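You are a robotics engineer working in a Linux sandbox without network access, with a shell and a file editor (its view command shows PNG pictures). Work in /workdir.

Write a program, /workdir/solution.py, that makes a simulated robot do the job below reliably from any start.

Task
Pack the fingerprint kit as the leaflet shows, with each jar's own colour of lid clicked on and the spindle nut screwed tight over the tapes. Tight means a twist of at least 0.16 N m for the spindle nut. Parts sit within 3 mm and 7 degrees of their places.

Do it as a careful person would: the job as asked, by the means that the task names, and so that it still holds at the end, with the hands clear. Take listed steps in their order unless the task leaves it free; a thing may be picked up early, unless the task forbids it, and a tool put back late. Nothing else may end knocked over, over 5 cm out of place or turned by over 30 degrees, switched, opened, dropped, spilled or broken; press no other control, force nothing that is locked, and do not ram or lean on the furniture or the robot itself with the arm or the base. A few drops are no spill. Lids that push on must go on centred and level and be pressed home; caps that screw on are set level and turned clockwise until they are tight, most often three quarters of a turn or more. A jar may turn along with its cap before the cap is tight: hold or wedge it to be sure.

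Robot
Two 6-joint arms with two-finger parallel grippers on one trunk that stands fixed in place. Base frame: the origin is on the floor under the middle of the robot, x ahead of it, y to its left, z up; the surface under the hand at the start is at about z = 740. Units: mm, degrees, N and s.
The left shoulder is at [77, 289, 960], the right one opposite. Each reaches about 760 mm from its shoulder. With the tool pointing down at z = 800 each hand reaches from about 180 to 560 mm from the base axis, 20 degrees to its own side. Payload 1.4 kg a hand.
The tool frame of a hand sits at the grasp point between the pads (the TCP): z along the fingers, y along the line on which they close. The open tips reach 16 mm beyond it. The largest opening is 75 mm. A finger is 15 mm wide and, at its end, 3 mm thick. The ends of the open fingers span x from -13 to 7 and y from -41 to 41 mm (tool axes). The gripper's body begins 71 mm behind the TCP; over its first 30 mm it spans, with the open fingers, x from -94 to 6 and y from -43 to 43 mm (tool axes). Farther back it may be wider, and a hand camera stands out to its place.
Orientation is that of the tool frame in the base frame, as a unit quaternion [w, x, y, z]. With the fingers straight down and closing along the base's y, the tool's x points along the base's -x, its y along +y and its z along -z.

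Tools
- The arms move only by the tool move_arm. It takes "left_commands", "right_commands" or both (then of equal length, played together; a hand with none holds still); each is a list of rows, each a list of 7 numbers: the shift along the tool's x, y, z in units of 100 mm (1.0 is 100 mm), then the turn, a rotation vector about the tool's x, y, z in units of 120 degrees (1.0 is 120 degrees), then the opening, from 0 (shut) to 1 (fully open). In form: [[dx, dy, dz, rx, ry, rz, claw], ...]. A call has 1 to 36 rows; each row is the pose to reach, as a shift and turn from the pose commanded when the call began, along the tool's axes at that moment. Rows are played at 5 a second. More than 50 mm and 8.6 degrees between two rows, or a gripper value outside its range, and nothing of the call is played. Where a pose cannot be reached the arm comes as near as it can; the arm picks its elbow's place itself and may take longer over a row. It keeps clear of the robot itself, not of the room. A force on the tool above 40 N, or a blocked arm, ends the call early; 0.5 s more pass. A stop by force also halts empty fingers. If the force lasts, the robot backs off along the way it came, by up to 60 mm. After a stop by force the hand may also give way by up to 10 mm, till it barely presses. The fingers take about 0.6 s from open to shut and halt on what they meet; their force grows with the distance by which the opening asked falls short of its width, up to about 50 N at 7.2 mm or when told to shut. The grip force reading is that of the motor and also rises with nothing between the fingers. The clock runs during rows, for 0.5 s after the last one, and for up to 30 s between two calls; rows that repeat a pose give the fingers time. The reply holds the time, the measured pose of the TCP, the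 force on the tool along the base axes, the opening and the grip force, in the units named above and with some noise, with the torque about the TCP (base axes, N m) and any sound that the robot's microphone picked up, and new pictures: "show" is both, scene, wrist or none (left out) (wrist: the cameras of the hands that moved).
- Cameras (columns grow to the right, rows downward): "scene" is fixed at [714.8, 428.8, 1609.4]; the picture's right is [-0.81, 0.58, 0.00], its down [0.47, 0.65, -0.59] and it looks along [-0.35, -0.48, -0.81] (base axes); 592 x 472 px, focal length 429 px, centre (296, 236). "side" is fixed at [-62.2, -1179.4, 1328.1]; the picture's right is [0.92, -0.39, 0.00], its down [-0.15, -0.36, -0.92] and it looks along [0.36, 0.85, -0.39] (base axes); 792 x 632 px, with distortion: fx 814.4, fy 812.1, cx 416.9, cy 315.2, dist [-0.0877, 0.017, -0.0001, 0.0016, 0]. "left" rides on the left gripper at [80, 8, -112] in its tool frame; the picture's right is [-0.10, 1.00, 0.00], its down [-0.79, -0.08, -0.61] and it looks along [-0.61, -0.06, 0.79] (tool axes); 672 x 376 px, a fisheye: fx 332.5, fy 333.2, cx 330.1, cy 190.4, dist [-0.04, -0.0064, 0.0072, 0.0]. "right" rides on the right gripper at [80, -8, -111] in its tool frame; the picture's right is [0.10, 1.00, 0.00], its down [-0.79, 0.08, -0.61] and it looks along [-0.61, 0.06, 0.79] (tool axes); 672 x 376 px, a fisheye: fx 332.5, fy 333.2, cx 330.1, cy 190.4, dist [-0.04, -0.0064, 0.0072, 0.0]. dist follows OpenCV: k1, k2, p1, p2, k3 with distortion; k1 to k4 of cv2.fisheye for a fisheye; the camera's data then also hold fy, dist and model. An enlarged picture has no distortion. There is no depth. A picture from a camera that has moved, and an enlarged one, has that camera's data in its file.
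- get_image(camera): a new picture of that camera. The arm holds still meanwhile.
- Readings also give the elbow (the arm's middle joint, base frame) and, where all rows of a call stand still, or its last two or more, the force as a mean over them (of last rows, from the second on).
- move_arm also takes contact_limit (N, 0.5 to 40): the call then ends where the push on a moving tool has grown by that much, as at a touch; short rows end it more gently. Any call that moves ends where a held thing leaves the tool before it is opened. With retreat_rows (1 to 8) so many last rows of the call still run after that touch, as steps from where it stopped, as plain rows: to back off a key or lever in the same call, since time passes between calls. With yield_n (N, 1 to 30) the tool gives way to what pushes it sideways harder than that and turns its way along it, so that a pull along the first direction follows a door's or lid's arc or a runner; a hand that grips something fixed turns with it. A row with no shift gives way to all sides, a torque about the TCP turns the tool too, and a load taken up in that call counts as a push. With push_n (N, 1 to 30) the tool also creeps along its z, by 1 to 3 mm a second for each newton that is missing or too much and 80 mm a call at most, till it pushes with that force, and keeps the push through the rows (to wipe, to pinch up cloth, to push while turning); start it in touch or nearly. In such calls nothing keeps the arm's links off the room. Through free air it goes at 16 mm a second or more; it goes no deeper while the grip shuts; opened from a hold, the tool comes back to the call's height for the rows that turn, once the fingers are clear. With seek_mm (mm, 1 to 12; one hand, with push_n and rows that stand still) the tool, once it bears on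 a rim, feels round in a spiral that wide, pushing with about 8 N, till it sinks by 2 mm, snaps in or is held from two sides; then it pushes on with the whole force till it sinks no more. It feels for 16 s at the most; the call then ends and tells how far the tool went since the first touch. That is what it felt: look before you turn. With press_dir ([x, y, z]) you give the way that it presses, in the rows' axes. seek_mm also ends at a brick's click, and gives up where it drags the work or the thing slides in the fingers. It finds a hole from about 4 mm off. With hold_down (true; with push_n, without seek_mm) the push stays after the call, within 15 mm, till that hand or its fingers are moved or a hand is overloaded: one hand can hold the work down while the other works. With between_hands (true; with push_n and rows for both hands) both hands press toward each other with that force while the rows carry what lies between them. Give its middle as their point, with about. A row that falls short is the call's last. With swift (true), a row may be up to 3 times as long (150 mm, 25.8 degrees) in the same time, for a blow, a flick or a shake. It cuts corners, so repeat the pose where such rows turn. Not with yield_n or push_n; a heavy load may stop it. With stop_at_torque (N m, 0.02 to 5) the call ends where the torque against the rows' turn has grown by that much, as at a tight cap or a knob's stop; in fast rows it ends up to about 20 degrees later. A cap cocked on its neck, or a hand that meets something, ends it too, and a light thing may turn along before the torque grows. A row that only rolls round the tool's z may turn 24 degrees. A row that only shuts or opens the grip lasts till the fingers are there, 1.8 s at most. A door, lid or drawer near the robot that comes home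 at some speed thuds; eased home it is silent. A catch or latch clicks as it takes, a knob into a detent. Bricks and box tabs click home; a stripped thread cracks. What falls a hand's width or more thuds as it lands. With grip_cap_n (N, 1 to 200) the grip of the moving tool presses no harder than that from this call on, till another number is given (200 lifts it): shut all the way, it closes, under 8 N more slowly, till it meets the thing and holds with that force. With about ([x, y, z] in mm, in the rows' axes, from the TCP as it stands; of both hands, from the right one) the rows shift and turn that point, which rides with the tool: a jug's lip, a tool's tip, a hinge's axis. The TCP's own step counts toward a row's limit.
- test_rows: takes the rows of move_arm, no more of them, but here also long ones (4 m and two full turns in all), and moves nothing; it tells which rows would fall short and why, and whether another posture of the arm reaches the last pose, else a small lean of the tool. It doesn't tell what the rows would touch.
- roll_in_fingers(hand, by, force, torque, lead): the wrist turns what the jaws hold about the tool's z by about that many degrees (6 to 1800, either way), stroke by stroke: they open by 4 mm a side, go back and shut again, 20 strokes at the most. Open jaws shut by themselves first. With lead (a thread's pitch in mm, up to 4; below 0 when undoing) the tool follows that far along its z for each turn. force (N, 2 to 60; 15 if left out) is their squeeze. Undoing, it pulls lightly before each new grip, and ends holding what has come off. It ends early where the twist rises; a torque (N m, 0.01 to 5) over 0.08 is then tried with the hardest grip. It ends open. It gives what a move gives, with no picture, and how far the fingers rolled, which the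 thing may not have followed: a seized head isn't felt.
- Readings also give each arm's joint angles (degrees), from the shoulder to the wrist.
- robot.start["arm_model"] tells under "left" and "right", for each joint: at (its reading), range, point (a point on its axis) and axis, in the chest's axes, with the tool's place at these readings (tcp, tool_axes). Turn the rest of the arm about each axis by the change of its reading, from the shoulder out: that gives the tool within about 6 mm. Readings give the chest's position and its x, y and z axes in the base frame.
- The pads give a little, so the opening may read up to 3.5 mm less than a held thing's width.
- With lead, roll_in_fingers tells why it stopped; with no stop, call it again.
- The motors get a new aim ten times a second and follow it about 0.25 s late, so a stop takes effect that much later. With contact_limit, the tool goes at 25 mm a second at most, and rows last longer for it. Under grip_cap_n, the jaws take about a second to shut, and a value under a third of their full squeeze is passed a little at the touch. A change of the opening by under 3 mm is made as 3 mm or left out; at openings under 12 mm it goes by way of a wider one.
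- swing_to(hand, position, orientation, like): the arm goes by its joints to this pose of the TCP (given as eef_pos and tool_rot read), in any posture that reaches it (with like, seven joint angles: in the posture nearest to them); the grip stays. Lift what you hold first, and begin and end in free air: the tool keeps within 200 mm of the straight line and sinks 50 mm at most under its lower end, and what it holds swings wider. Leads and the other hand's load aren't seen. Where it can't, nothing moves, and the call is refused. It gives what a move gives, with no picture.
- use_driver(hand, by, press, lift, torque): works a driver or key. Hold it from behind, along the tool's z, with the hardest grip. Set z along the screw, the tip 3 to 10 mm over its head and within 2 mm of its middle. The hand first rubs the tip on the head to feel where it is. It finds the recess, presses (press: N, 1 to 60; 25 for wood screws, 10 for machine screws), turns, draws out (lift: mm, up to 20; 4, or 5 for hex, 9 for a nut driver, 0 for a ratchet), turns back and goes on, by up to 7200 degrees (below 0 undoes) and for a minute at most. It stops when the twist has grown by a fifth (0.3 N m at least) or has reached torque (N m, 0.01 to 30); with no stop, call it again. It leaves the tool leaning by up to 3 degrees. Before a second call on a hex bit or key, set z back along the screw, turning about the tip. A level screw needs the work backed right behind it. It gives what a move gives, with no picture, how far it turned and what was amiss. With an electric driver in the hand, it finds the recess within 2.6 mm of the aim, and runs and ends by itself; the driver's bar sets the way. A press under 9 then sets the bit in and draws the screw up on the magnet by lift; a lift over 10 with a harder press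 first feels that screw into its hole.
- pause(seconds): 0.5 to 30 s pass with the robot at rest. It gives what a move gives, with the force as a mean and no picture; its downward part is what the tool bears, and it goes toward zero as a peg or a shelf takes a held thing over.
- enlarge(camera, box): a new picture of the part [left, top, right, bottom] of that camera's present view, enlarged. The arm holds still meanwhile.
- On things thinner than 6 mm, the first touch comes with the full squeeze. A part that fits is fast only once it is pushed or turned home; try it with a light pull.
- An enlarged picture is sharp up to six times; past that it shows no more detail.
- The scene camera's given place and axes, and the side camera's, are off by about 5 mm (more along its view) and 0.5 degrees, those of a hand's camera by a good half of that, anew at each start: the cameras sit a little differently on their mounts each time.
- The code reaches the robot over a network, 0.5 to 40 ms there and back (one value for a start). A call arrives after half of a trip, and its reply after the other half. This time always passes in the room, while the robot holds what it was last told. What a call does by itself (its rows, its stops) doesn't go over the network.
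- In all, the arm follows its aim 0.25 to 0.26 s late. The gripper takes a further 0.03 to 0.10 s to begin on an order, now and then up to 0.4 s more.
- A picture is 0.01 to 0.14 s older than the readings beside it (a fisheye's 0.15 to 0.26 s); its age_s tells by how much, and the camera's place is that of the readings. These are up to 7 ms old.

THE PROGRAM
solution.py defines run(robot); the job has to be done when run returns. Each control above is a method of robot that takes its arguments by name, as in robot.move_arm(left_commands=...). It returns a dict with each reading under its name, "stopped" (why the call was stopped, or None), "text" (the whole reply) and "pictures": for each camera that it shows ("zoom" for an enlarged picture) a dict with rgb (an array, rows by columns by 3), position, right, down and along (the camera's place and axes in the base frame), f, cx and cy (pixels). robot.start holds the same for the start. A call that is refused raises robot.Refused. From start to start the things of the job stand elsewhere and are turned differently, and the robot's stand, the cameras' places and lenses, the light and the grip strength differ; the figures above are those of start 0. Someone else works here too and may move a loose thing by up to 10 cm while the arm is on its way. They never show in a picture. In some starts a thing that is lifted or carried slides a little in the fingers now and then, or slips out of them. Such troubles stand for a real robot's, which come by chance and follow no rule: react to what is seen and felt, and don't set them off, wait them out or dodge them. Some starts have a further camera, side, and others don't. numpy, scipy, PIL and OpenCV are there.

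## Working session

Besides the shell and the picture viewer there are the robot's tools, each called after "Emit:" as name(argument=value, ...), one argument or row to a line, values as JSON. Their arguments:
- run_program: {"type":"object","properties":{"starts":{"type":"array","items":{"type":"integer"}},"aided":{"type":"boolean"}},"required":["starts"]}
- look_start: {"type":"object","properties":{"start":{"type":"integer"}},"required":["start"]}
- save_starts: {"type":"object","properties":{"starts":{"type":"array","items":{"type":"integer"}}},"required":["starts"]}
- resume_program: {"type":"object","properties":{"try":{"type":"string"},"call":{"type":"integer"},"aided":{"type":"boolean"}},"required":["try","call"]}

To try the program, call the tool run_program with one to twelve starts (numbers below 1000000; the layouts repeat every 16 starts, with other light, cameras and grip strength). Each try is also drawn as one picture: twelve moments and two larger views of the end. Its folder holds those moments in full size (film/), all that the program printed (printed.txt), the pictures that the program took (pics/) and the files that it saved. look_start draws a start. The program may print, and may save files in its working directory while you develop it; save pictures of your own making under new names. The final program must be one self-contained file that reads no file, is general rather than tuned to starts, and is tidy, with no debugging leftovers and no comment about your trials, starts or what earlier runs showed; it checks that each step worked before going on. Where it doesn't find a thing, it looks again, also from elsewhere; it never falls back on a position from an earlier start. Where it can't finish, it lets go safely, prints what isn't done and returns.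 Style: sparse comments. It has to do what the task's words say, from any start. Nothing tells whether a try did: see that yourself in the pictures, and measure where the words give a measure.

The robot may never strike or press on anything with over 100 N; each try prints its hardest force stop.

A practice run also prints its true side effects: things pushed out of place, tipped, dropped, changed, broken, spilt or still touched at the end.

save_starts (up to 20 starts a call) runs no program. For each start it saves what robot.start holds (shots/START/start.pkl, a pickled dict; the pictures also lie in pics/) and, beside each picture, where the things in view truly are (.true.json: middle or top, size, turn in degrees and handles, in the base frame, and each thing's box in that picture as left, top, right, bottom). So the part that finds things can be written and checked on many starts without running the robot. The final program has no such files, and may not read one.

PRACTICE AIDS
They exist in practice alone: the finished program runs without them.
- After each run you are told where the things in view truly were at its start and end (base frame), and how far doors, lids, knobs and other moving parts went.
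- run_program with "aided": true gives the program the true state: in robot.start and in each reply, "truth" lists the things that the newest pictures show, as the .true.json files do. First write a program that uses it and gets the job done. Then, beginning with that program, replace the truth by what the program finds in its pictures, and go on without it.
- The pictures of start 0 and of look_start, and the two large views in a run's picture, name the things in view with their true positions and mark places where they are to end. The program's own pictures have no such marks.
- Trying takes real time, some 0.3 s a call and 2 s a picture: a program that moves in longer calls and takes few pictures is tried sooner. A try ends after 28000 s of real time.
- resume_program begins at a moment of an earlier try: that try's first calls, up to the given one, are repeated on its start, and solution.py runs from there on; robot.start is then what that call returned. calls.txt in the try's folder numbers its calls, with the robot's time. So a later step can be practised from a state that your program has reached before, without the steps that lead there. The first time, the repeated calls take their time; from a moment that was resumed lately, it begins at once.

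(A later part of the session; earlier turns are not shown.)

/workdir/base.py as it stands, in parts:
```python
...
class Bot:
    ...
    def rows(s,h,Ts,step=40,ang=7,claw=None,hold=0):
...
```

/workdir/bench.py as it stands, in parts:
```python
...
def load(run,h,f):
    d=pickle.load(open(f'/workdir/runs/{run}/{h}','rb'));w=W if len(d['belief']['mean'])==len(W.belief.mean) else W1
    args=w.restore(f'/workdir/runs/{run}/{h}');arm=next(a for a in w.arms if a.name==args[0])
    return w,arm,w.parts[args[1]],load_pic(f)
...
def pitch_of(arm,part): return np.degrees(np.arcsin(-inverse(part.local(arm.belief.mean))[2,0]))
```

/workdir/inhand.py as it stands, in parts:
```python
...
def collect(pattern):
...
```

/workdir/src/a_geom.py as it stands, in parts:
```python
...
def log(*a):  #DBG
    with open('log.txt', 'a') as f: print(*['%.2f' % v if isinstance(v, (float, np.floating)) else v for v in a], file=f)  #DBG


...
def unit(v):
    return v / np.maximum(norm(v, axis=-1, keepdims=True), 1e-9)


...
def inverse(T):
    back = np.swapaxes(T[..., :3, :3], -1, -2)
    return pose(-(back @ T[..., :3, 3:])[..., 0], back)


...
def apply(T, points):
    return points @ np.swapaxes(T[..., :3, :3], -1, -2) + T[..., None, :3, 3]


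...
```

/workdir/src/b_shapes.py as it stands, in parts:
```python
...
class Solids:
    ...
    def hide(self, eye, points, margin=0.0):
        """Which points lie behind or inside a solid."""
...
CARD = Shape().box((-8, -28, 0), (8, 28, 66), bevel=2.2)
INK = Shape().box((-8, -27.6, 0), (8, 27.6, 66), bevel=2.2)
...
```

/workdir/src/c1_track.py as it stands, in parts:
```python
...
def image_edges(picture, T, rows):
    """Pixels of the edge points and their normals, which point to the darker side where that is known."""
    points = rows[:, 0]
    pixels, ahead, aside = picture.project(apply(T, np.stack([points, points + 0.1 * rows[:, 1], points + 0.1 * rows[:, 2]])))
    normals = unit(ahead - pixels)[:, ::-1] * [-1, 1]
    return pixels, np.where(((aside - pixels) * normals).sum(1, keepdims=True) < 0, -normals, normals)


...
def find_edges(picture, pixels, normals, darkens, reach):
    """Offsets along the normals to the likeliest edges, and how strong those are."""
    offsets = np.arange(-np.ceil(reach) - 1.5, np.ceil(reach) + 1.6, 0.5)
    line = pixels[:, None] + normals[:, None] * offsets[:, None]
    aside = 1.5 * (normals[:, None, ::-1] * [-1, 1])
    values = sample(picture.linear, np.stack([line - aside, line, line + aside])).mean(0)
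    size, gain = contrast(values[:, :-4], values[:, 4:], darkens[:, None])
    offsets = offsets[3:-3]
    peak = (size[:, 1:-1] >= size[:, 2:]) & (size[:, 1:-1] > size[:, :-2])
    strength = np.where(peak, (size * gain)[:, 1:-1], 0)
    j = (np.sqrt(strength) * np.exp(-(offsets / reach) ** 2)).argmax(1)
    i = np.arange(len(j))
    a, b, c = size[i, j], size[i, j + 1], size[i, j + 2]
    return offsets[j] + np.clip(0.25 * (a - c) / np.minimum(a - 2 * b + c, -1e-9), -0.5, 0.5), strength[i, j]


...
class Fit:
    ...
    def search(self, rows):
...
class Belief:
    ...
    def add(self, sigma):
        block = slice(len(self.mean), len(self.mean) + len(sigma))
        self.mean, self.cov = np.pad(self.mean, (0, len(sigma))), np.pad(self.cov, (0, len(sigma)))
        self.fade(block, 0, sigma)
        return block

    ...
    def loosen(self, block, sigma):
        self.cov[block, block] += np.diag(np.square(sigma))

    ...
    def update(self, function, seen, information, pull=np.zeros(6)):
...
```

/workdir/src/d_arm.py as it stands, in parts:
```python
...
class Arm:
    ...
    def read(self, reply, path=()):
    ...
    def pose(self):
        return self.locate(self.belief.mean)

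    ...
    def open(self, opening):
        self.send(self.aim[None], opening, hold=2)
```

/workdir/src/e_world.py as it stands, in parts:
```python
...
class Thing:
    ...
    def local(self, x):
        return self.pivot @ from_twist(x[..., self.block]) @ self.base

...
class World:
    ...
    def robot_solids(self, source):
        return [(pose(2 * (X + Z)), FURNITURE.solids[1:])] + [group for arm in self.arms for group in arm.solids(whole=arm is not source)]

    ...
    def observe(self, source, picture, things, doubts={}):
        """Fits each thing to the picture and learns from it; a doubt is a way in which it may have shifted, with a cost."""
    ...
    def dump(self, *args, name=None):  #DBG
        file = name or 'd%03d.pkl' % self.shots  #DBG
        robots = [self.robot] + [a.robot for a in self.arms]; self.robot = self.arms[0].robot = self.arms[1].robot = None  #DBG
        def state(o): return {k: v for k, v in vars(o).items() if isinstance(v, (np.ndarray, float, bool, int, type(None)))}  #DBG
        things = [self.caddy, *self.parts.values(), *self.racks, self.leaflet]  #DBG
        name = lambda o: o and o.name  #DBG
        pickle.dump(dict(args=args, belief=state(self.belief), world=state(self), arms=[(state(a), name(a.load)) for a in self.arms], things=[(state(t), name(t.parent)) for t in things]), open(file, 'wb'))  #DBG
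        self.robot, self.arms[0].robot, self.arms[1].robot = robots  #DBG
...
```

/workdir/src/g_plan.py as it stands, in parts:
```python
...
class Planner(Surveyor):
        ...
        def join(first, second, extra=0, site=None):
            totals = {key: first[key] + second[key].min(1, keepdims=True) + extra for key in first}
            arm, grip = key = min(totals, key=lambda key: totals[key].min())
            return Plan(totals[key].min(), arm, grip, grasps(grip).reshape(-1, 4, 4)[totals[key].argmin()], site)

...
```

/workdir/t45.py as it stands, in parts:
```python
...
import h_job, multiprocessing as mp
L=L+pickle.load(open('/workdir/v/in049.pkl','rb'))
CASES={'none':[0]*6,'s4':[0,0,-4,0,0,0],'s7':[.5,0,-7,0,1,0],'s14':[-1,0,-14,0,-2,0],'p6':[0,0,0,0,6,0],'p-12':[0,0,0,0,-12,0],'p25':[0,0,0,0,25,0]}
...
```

```bash
cd /workdir && python3 - <<'E'
import glob,re
for d in sorted(glob.glob('runs/0[345]*_start*')):
    try: L=open(d+'/log.txt').read().split('\n')
    except: continue
    part=None;hist=[]
    for l in L:
        if l.startswith('====='): part=' '.join(l.split()[1:-1]);hist=[]
        if l.startswith('plan'): hist=[]
        if l.startswith('  in hand'):
            v=[float(x) for x in re.search(r'\[(.*)\]',l)[1].split()];hist.append('hand z%.1f r%.0f w%s'%(v[2],(v[3]**2+v[4]**2)**.5,l.split()[-1]))
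            if v[2]<-3.5: hist.append('SLID'); print(d[5:],part,hist)
        if l.startswith('  align'): hist.append('al')
        if l.startswith('    DOUBT '+str(part)) and hist:
            v=[float(x) for x in re.search(r'\[(.*)\]',l)[1].split()]
            if v[2]<-3.5: hist.append('doubt z%.1f'%v[2]); print(d[5:],part,hist[-5:])
        if 'held thing left' in l or 'slipped out' in l: print(d[5:],part,'OUT',hist[-6:],re.search(r'row \d+',l) and re.search(r'row \d+',l)[0])
E
```

```text
030_start0 resume (np.float64(3.0952140154087053), OUT [] row 3
032_start114 ink box ['hand z-9.9 r5 w15.60', 'SLID']
032_start114 ink box ['hand z-9.3 r15 w15.60', 'SLID']
032_start115 white jar ['hand z-5.2 r0 w40.90', 'SLID']
032_start115 torch ['hand z-13.8 r24 w27.80', 'SLID']
040_start120 white cards ['hand z0.4 r0 w55.50', 'doubt z-3.6']
040_start121 white cards ['hand z3.3 r1 w55.70', 'doubt z-5.7']
040_start121 black cards ['al', 'al', 'al', 'al', 'doubt z-18.8']
040_start121 black cards ['al', 'al', 'al', 'al', 'doubt z-8.6']
040_start121 black cards ['al', 'al', 'al', 'al', 'doubt z-12.0']
040_start121 wand ['hand z-11.3 r1 w14.60', 'SLID']
040_start122 ink box ['hand z-0.2 r0 w54.70', 'al', 'al', 'al', 'doubt z-13.7']
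040_start122 loupe ['hand z1.1 r0 w36.10', 'al', 'al', 'al', 'doubt z-6.3']
040_start122 loupe ['doubt z-6.3', 'al', 'al', 'al', 'doubt z-6.8']
040_start123 black jar ['al', 'al', 'al', 'al', 'doubt z-6.8']
040_start123 ink box ['al', 'al', 'al', 'al', 'doubt z-4.3']
040_start123 ink box ['al', 'al', 'al', 'al', 'doubt z-5.4']
040_start124 black cards ['hand z5.8 r1 w55.70', 'al', 'al', 'al', 'doubt z-11.2']
040_start124 black cards ['al', 'al', 'al', 'al', 'doubt z-10.1']
040_start124 black cards ['doubt z-10.1', 'al', 'al', 'al', 'doubt z-3.6']
040_start124 black cards ['doubt z-3.6', 'al', 'al', 'al', 'doubt z-7.8']
040_start124 black cards ['al', 'al', 'al', 'al', 'doubt z-8.3']
040_start126 black cards ['al', 'al', 'al', 'al', 'doubt z-3.5']
041_start134 black cards ['hand z-4.1 r6 w56.40', 'SLID']
041_start135 black cards ['hand z2.9 r0 w55.40', 'doubt z-13.7']
043_start136 ink box ['hand z-1.0 r1 w54.70', 'doubt z-5.3']
043_start139 black cards ['hand z-0.3 r1 w55.80', 'doubt z-11.2']
043_start142 black cards OUT ['hand z0.7 r2 w55.50'] row 6
043_start142 black cards ['hand z-6.2 r1 w55.50', 'SLID']
049_start144 white cards ['hand z3.0 r1 w55.70', 'doubt z-7.7']
049_start144 lower tape OUT [] row 6
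049_start144 lower tape OUT ['hand z-0.6 r0 w19.40'] None
049_start145 black cards ['hand z5.0 r10 w15.60', 'al', 'al', 'al', 'doubt z-7.7']
049_start151 black jar OUT [] row 6
049_start151 black jar OUT [] None
049_start151 torch OUT [] row 6
049_start151 torch OUT [] None
049_start151 torch ['hand z-18.5 r2 w27.80', 'SLID']
049_start151 loupe OUT ['hand z1.9 r0 w35.80'] row 5
050_start120 red jar OUT ['hand z-0.3 r1 w41.10'] row 6
050_start120 ink box ['hand z2.2 r0 w54.90', 'doubt z-9.3']
050_start121 red jar OUT [] row 7
050_start121 red jar OUT ['hand z1.9 r0 w8.00'] None
050_start139 red jar OUT [] row 7
050_start139 red jar OUT [] None
050_start142 white cards OUT [] row 7
050_start142 white cards ['hand z-3.9 r4 w43.70', 'SLID']
050_start142 white cards OUT ['hand z-3.9 r4 w43.70', 'SLID'] None
050_start144 black lid OUT ['hand z0.9 r1 w42.90'] row 8
050_start149 ink box ['hand z1.9 r0 w15.40', 'doubt z-12.1']
050_start151 upper tape OUT ['hand z1.1 r1 w51.80'] row 11
051_start156 black cards ['hand z-13.3 r1 w55.40', 'SLID']
051_start156 lower tape ['hand z-16.3 r2 w51.50', 'SLID']
051_start156 lower tape OUT ['hand z-16.3 r2 w51.50', 'SLID'] row 18
```

```bash
cd /workdir && cat inhand.py | head -30; cat > t48.py <<'E'
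# records every doubt's fit for the in-hand benchmark, so that scores can be tried offline (t49.py)
from bench import *
import h_job, multiprocessing as mp, c1_track
os.chdir('/workdir')
if not os.path.exists('v/in051.pkl'): pickle.dump(collect('051_*'),open('v/in051.pkl','wb'))
os.chdir('/tmp')
L=L+pickle.load(open('/workdir/v/in049.pkl','rb'))+pickle.load(open('/workdir/v/in051.pkl','rb'))
CASES={'none':[0]*6,'s4':[0,0,-4,0,0,0],'s7':[.5,0,-7,0,1,0],'s14':[-1,0,-14,0,-2,0],'p6':[0,0,0,0,6,0],'p-12':[0,0,0,0,-12,0],'p25':[0,0,0,0,25,0]}
def one(item):
    i,(run,h,f,name,k)=item
    w,arm,part,pic=load(run,h,f);b=w.belief;m,c=b.mean.copy(),b.cov.copy()
    if norm(m[part.block][3:])>5: return []
    ref=w.observe(arm,pic,[part])[part]
    if not ref.good or ref.surprise>3 or ref.share<0.5 or '144' in run and name=='black lid': return []
    R0=part.local(b.mean);out=[];kind=name.split()[-1].replace('box','cards')+('f' if part.kind.shape in(CARD,INK) and arm.width<30 else '')
    blinds=w.robot_solids(arm)
    for j,case in enumerate(CASES):
        if (i+j)%(1 if kind in("cardsf",) else 3 if kind in("nut","wand") else 9) and case!="none": continue
        opts=[]
        for n,(cost,shift,sigma) in enumerate([(0,0,np.zeros(6))]+h_job.SLIPS):
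            b.mean,b.cov=m.copy(),c.copy();b.mean[part.block]+=-np.array(CASES[case])+shift;b.loosen(part.block,sigma)
            fit,rel=w.fit(arm,pic,part,blinds)
            if fit.good: b.update(rel,fit.pose,fit.information,fit.pull)
            e=(inverse(R0)@part.local(b.mean))[:3,3]
            o=dict(n=n,cost=cost,good=fit.good,size=fit.size,sur=fit.surprise,e=e,hits=np.array(fit.hits,bool))
            if len(fit.hits):
                o['px'],o['nm']=[x.astype(np.float32) for x in image_edges(pic,fit.pose,fit.rows)]
                o['strength']=find_edges(pic,o['px'],o['nm'],fit.rows[:,2].any(1),2)[1].astype(np.float32)
                o['inner']=Solids([(fit.pose,part.shape.solids)])
                ray=lambda s:apply(fit.pose,fit.rows[:,0])
                P=apply(fit.pose,fit.rows[:,0]);side=unit(np.cross(P,fit.rows[:,1]@fit.pose[:3,:3].T))
                o['inner']=o['inner'].hide(np.zeros(3),3*(P+1.2*side))&o['inner'].hide(np.zeros(3),3*(P-1.2*side))
            opts.append(o)
            if n==0 and case=='none' and fit.share>0.8 and i%4: break
        if len(opts)>1: out.append((case,kind,run,h,k,pitch_of(arm,part),opts))
    return out
items=[(i,x) for i,x in enumerate(L) if x[4]<3]
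print(len(items),flush=True)
with mp.Pool(2) as p: rows=sum(p.map(one,items,20),[])
pickle.dump(rows,open('/workdir/v/t48.pkl','wb'));print(len(rows))
E
time timeout 3000 python3 t48.py
```

```text
from offl import *
# collects the in-hand looks: (run, dump, picture file, part, index of the look since the grasp)
def collect(pattern):
    out=[]
    for d in sorted(glob.glob('runs/'+pattern)):
        run=d[5:];P={}
        for f in pics(run):
            j=json.load(open(f[:-4]+'.json'));P[f]=np.array(j['position'])
        files=list(P);pos=np.array(list(P.values()));last=None;k=0
        for h in sorted(glob.glob(d+'/h*.pkl')):
            D=pickle.load(open(h,'rb'));src,name,nominal=D['args']
            if src not in SIDES: continue
            k=k+1 if name==last else 0;last=name
            out.append((run,os.path.basename(h),files[norm(pos-nominal[:3,3],axis=1).argmin()],name,k))
    return out
if __name__=='__main__':
    L=collect('04[013]_*');pickle.dump(L,open('v/inhand.pkl','wb'));print(len(L))
1282
Still running in the background as job /tmp/bash_jobs.1000/9519547cdb95 (pid 15345).
```

```bash
cd /workdir && grep -h "seated" runs/051_start159/log.txt | cut -c1-70; awk '/^===== ink box/{n++} n==2' runs/051_start159/log.txt | grep -v "^      .*\(jar\|lid\|brush\|wand\|torch\|rack\)" | head -22 | cut -c1-140
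```

```text
  seated black jar [-0.13  0.47  0.03] 0.56 caddy [384.15 -59.88 774.2
  seated white jar [ 0.09  0.51 -0.02] 0.33 caddy [384.21 -59.94 774.2
  seated red jar [-0.05 -0.14 -0.1 ] 1.16 caddy [384.2  -59.95 774.21]
  seated white cards [-0.45  0.8  -0.21] 1.22 caddy [384.73 -59.96 774
  seated black cards [ 0.08  0.02 -0.07] 0.48 caddy [384.71 -59.99 774
  seated ink box [ 0.04 -1.14  0.57] 1.58 caddy [384.73 -60.03 774.27]
  seated lower tape [ 0.61 -0.7  -0.2 ] 0.36 caddy [384.72 -59.99 774.
  seated upper tape [-0.08  0.99  0.07] 0.24 caddy [384.62 -60.04 774.
  seated spindle nut [0.47 0.04 4.6 ] 0.67 caddy [384.64 -60.13 774.28
  seated torch [-0.09  0.67  0.19] 0.86 caddy [384.63 -60.16 774.29]
  seated loupe [-0.73 -0.31  0.02] 0.24 caddy [384.51 -60.24 774.29]
  seated outer brush [ 0.6   0.47 -0.  ] 0.18 caddy [384.51 -60.4  774
  seated inner brush [ 0.35  0.16 -0.02] 0.27 caddy [384.43 -60.35 774
  seated wand [ 0.15 -0.08 -0.02] 0.35 caddy [384.29 -60.43 774.26]
  seated white cards [-0.4   0.75  0.23] 1.05 caddy [384.22 -60.4  774
  seated black cards [ 0.53  0.19 -0.28] 1.01 caddy [384.21 -60.4  774
  seated ink box [ 4.37 -2.39  4.3 ] 3.01 caddy [384.22 -60.41 774.16]
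  seated ink box [-0.28 -0.42 -0.15] 0.69 caddy [384.35 -60.43 774.25]
  seated upper tape [-0.12  0.99  0.28] 0.21 caddy [384.36 -60.43 774.
  seated torch [-0.34  0.54  0.36] 0.36 caddy [384.37 -60.44 774.25]
  seated loupe [-0.82 -0.4   0.22] 0.06 caddy [384.39 -60.44 774.24]
  seated outer brush [0.64 0.45 0.14] 0.04 caddy [384.4  -60.45 774.25
  seated inner brush [0.38 0.28 0.06] 0.17 caddy [384.4  -60.46 774.25
  seated wand [-0.44  0.28  0.17] 0.54 caddy [384.4  -60.47 774.25]
===== ink box 138.89
      scene caddy ok share 0.90 n 73 of 81 sur 0.36 [ 0.02 -0.01 -0.01  0.   -0.   -0.  ]
      scene ink box ok share 0.75 n 44 of 59 sur 1.19 [-0.01 -0.   -0.04  0.    0.   -0.  ]
    DOUBT ink box scene share 0.75 1.00 merit 16.58 20.21 [-1.48  1.15  3.66 -1.53 -3.59 -0.95]
      scene black cards ok share 0.83 n 49 of 59 sur 0.90 [-0.01  0.    0.04  0.    0.01 -0.01]
      scene white cards ok share 0.98 n 65 of 66 sur 0.54 [-0.02 -0.01 -0.   -0.02  0.02  0.01]
      scene lower tape NO share 1.00 n 13 of 13 sur 0.49 [ 0.03  0.01  0.02  0.   -0.06  0.  ]
      scene spindle nut ok share 0.80 n 55 of 69 sur 0.58 [ 0.01  0.    0.01 -0.02 -0.01 -0.  ]
      scene upper tape ok share 0.91 n 71 of 81 sur 1.03 [ 0.   -0.01 -0.04 -0.02 -0.   -0.  ]
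      scene loupe ok share 0.96 n 68 of 71 sur 0.72 [ 0.01  0.05 -0.    0.04 -0.01 -0.  ]
   shot 165 t 1072.00
      side caddy ok share 1.00 n 125 of 124 sur 0.89 [ 0.01 -0.01  0.    0.   -0.    0.  ]
      side ink box ok share 0.86 n 57 of 68 sur 5.14 [ 4.1  -2.03 -3.73 -0.38 -0.2  -0.68]
    DOUBT ink box side share 0.86 0.99 merit 9.30 12.79 [ 4.31 -2.05  0.3   2.21  6.49 -0.26]
      side black cards ok share 0.83 n 48 of 58 sur 0.55 [ 0.   -0.02  0.01 -0.01  0.01 -0.01]
      side white cards ok share 1.00 n 49 of 49 sur 0.95 [-0.02  0.   -0.02 -0.01  0.01 -0.  ]
      side lower tape ok share 0.93 n 26 of 28 sur 0.26 [-0.01 -0.01  0.02 -0.   -0.02  0.  ]
      side spindle nut ok share 0.88 n 61 of 69 sur 0.51 [-0.   -0.    0.   -0.   -0.03  0.  ]
      side upper tape ok share 0.91 n 63 of 72 sur 0.55 [ 0.   -0.   -0.01  0.    0.   -0.  ]
      side loupe ok share 1.00 n 72 of 72 sur 0.57 [ 0.02 -0.01  0.    0.   -0.01  0.02]
   shot 166 t 1072.00
  seated ink box [ 4.37 -2.39  4.3 ] 3.01 caddy [384.22 -60.41 774.16]
```

```bash
cd /workdir; cat > t49.py <<'E'
import pickle,numpy as np,sys
from numpy.linalg import norm
rows=pickle.load(open('v/t48.pkl','rb'))
for r in rows:
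    for o in r[-1]:
        if 'px' in o:
            g=o['px'][:,None]-o['px']
            o['crowd']=np.exp(-(norm(g,axis=-1)/12)**2-((g*o['nm']).sum(-1)/1.5)**2).sum(1)
def weights(o,mode):
    if 'px' not in o: return np.zeros(0)
    c=o['crowd']
    return {'flat':np.ones(len(c)),'len':1/c,'cap':np.minimum(1,np.median(c)/c),'cap3':np.minimum(1,3/c),'sqrt':c**-.5}[mode]
def run(mode,norm_by='base',inner=1.0,add=(0,0),k=0.4,show=False):
    out=[]
    for case,kind,run_,h,kk,pitch,opts in rows:
        ws=[weights(o,mode) for o in opts]
        base=ws[0].sum() if len(ws[0]) else np.mean([w.sum() for w in ws if len(w)] or [1])
        damp=min(1,opts[0]['size']/30);best=None
        for o,w in zip(opts,ws):
            if o['n'] and not o['good']: continue
            sc=(w*np.where(o['hits'],1-k,-k*np.where(o['inner'],inner,1))).sum() if len(w) else 0
            den=base if norm_by=='base' else max(base,w.sum())
            m=50*damp*sc/den-o['sur']**2/2-o['cost']-(add[o['n']>7] if o['n'] else 0)
            if best is None or m>best[0]: best=m,o
        o=best[1];e=o['e']
        out.append((case,kind,'unseen' if not o['good'] else 'bad' if norm(e[:2])>1.6 or abs(e[2])>2.2 else 'ok',o['n']>0,run_,h,e))
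    cases=list(dict.fromkeys(['none','s4','s7','s14','p6','p-12','p25']))
    print('%-28s'%str((mode,norm_by,inner,add,k)),*['%s %d/%d/%d'%(c,*[sum(r[0]==c and r[2] in s for r in out) for s in('bad','unseen','bad unseen ok')]) for c in cases],'| bad undoubted',sum(r[2]=='bad' and not r[3] for r in out),'doubts in none',sum(r[3] for r in out if r[0]=='none'))
    if show:
        for r in out:
            if r[0]=='none' and r[2]=='bad': print(r)
if __name__=='__main__':
  for mode in('flat','len','cap','cap3','sqrt'):
    for nb in('base','max'):
        for inner in (1,0.3): run(mode,nb,inner)
E
python3 t49.py
```

```text
('flat', 'base', 1, (0, 0), 0.4) none 11/0/626 s4 17/0/189 s7 12/0/184 s14 24/0/176 p6 21/0/178 p-12 29/0/185 p25 18/0/179 | bad undoubted 21 doubts in none 26
('flat', 'base', 0.3, (0, 0), 0.4) none 10/0/626 s4 16/0/189 s7 13/0/184 s14 24/0/176 p6 28/0/178 p-12 31/0/185 p25 20/0/179 | bad undoubted 24 doubts in none 26
('flat', 'max', 1, (0, 0), 0.4) none 5/0/626 s4 15/0/189 s7 10/0/184 s14 25/0/176 p6 21/0/178 p-12 24/0/185 p25 14/2/179 | bad undoubted 26 doubts in none 18
('flat', 'max', 0.3, (0, 0), 0.4) none 5/0/626 s4 14/0/189 s7 9/0/184 s14 27/0/176 p6 26/0/178 p-12 26/0/185 p25 14/2/179 | bad undoubted 31 doubts in none 18
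('len', 'base', 1, (0, 0), 0.4) none 7/0/626 s4 16/0/189 s7 7/0/184 s14 22/0/176 p6 16/0/178 p-12 21/0/185 p25 12/0/179 | bad undoubted 18 doubts in none 18
('len', 'base', 0.3, (0, 0), 0.4) none 7/0/626 s4 17/0/189 s7 7/0/184 s14 23/0/176 p6 19/0/178 p-12 21/0/185 p25 12/0/179 | bad undoubted 22 doubts in none 18
('len', 'max', 1, (0, 0), 0.4) none 5/0/626 s4 15/0/189 s7 9/0/184 s14 26/0/176 p6 15/0/178 p-12 22/0/185 p25 14/1/179 | bad undoubted 23 doubts in none 15
('len', 'max', 0.3, (0, 0), 0.4) none 6/0/626 s4 16/0/189 s7 9/0/184 s14 27/0/176 p6 19/0/178 p-12 22/0/185 p25 13/1/179 | bad undoubted 27 doubts in none 15
('cap', 'base', 1, (0, 0), 0.4) none 11/0/626 s4 21/0/189 s7 11/0/184 s14 21/0/176 p6 22/0/178 p-12 25/0/185 p25 20/0/179 | bad undoubted 22 doubts in none 26
('cap', 'base', 0.3, (0, 0), 0.4) none 11/0/626 s4 19/0/189 s7 13/0/184 s14 22/0/176 p6 26/0/178 p-12 26/0/185 p25 20/0/179 | bad undoubted 27 doubts in none 26
('cap', 'max', 1, (0, 0), 0.4) none 7/0/626 s4 19/0/189 s7 9/0/184 s14 23/0/176 p6 22/0/178 p-12 24/0/185 p25 18/1/179 | bad undoubted 26 doubts in none 21
('cap', 'max', 0.3, (0, 0), 0.4) none 7/0/626 s4 18/0/189 s7 11/0/184 s14 25/0/176 p6 24/0/178 p-12 25/0/185 p25 18/1/179 | bad undoubted 33 doubts in none 20
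('cap3', 'base', 1, (0, 0), 0.4) none 7/0/626 s4 16/0/189 s7 7/0/184 s14 22/0/176 p6 16/0/178 p-12 22/0/185 p25 10/0/179 | bad undoubted 16 doubts in none 19
('cap3', 'base', 0.3, (0, 0), 0.4) none 6/0/626 s4 13/0/189 s7 7/0/184 s14 23/0/176 p6 19/0/178 p-12 22/0/185 p25 11/0/179 | bad undoubted 18 doubts in none 18
('cap3', 'max', 1, (0, 0), 0.4) none 7/0/626 s4 15/0/189 s7 7/0/184 s14 24/0/176 p6 16/0/178 p-12 22/0/185 p25 14/1/179 | bad undoubted 20 doubts in none 18
('cap3', 'max', 0.3, (0, 0), 0.4) none 6/0/626 s4 12/0/189 s7 7/0/184 s14 25/0/176 p6 19/0/178 p-12 22/0/185 p25 13/1/179 | bad undoubted 22 doubts in none 16
('sqrt', 'base', 1, (0, 0), 0.4) none 7/0/626 s4 16/0/189 s7 9/0/184 s14 22/0/176 p6 16/0/178 p-12 23/0/185 p25 11/0/179 | bad undoubted 18 doubts in none 19
('sqrt', 'base', 0.3, (0, 0), 0.4) none 7/0/626 s4 16/0/189 s7 9/0/184 s14 23/0/176 p6 19/0/178 p-12 23/0/185 p25 12/0/179 | bad undoubted 20 doubts in none 19
('sqrt', 'max', 1, (0, 0), 0.4) none 7/0/626 s4 16/0/189 s7 8/0/184 s14 26/0/176 p6 18/0/178 p-12 23/0/185 p25 12/1/179 | bad undoubted 23 doubts in none 18
('sqrt', 'max', 0.3, (0, 0), 0.4) none 7/0/626 s4 16/0/189 s7 9/0/184 s14 27/0/176 p6 21/0/178 p-12 23/0/185 p25 11/2/179 | bad undoubted 25 doubts in none 18
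```

```bash
cd /workdir && sed -i "s/den=base if norm_by=='base' else max(base,w.sum())/den=base if norm_by=='base' else max(base,w.sum()) if norm_by=='max' else max(w.sum(),1e-6)*damp\/min(1,max(o['size'],1)\/30)/" t49.py && python3 - <<'E'
from t49 import *
for nb in('own','max','base'):
    for add in((0,0),(0,2),(-1,0),(-1.5,-1.5)): run('len',nb,1,add)
for k in(0.3,0.5): run('len','max',1,(0,0),k)
run('len','max',show=True)
E
```

```text
('len', 'own', 1, (0, 0), 0.4) none 8/0/626 s4 15/0/189 s7 9/0/184 s14 25/0/176 p6 14/0/178 p-12 22/0/185 p25 15/1/179 | bad undoubted 20 doubts in none 20
('len', 'own', 1, (0, 2), 0.4) none 7/0/626 s4 15/0/189 s7 9/0/184 s14 25/0/176 p6 25/0/178 p-12 22/0/185 p25 16/1/179 | bad undoubted 26 doubts in none 18
('len', 'own', 1, (-1, 0), 0.4) none 10/0/626 s4 11/0/189 s7 7/0/184 s14 25/0/176 p6 15/0/178 p-12 22/0/185 p25 16/1/179 | bad undoubted 13 doubts in none 26
('len', 'own', 1, (-1.5, -1.5), 0.4) none 12/0/626 s4 9/0/189 s7 7/0/184 s14 25/0/176 p6 13/0/178 p-12 22/0/185 p25 14/0/179 | bad undoubted 9 doubts in none 38
('len', 'max', 1, (0, 0), 0.4) none 5/0/626 s4 15/0/189 s7 9/0/184 s14 26/0/176 p6 15/0/178 p-12 22/0/185 p25 14/1/179 | bad undoubted 23 doubts in none 15
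('len', 'max', 1, (0, 2), 0.4) none 5/0/626 s4 15/0/189 s7 9/0/184 s14 26/0/176 p6 26/0/178 p-12 22/0/185 p25 15/1/179 | bad undoubted 30 doubts in none 14
('len', 'max', 1, (-1, 0), 0.4) none 7/0/626 s4 11/0/189 s7 7/0/184 s14 25/0/176 p6 16/0/178 p-12 21/0/185 p25 15/1/179 | bad undoubted 15 doubts in none 22
('len', 'max', 1, (-1.5, -1.5), 0.4) none 8/0/626 s4 9/0/189 s7 7/0/184 s14 25/0/176 p6 15/0/178 p-12 22/0/185 p25 13/1/179 | bad undoubted 12 doubts in none 32
('len', 'base', 1, (0, 0), 0.4) none 7/0/626 s4 16/0/189 s7 7/0/184 s14 22/0/176 p6 16/0/178 p-12 21/0/185 p25 12/0/179 | bad undoubted 18 doubts in none 18
('len', 'base', 1, (0, 2), 0.4) none 6/0/626 s4 16/0/189 s7 7/0/184 s14 22/0/176 p6 22/0/178 p-12 21/0/185 p25 12/0/179 | bad undoubted 24 doubts in none 16
('len', 'base', 1, (-1, 0), 0.4) none 8/0/626 s4 12/0/189 s7 7/0/184 s14 21/0/176 p6 16/0/178 p-12 20/0/185 p25 12/0/179 | bad undoubted 12 doubts in none 28
('len', 'base', 1, (-1.5, -1.5), 0.4) none 9/0/626 s4 10/0/189 s7 7/0/184 s14 21/0/176 p6 15/0/178 p-12 21/0/185 p25 12/0/179 | bad undoubted 9 doubts in none 37
('len', 'max', 1, (0, 0), 0.3) none 6/0/626 s4 16/0/189 s7 9/0/184 s14 27/0/176 p6 14/0/178 p-12 22/0/185 p25 14/1/179 | bad undoubted 23 doubts in none 15
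('len', 'max', 1, (0, 0), 0.5) none 5/0/626 s4 16/0/189 s7 8/0/184 s14 25/0/176 p6 15/0/178 p-12 22/0/185 p25 14/1/179 | bad undoubted 22 doubts in none 15
('len', 'max', 1.0, (0, 0), 0.4) none 5/0/626 s4 15/0/189 s7 9/0/184 s14 26/0/176 p6 15/0/178 p-12 22/0/185 p25 14/1/179 | bad undoubted 23 doubts in none 15
('none', 'nut', 'bad', True, '050_start139', 'h141.pkl', array([2.70336718, 1.04500885, 0.06859967]))
('none', 'nut', 'bad', True, '050_start139', 'h142.pkl', array([ 2.71604382,  1.02035453, -0.01407527]))
('none', 'cardsf', 'bad', True, '049_start145', 'h107.pkl', array([0.76216083, 2.55210501, 1.3482271 ]))
('none', 'wand', 'bad', True, '051_start152', 'h219.pkl', array([-0.42149386,  3.36535527, -1.24361198]))
('none', 'torch', 'bad', True, '051_start156', 'h224.pkl', array([-4.24482647,  2.91020719,  0.6876427 ]))
```

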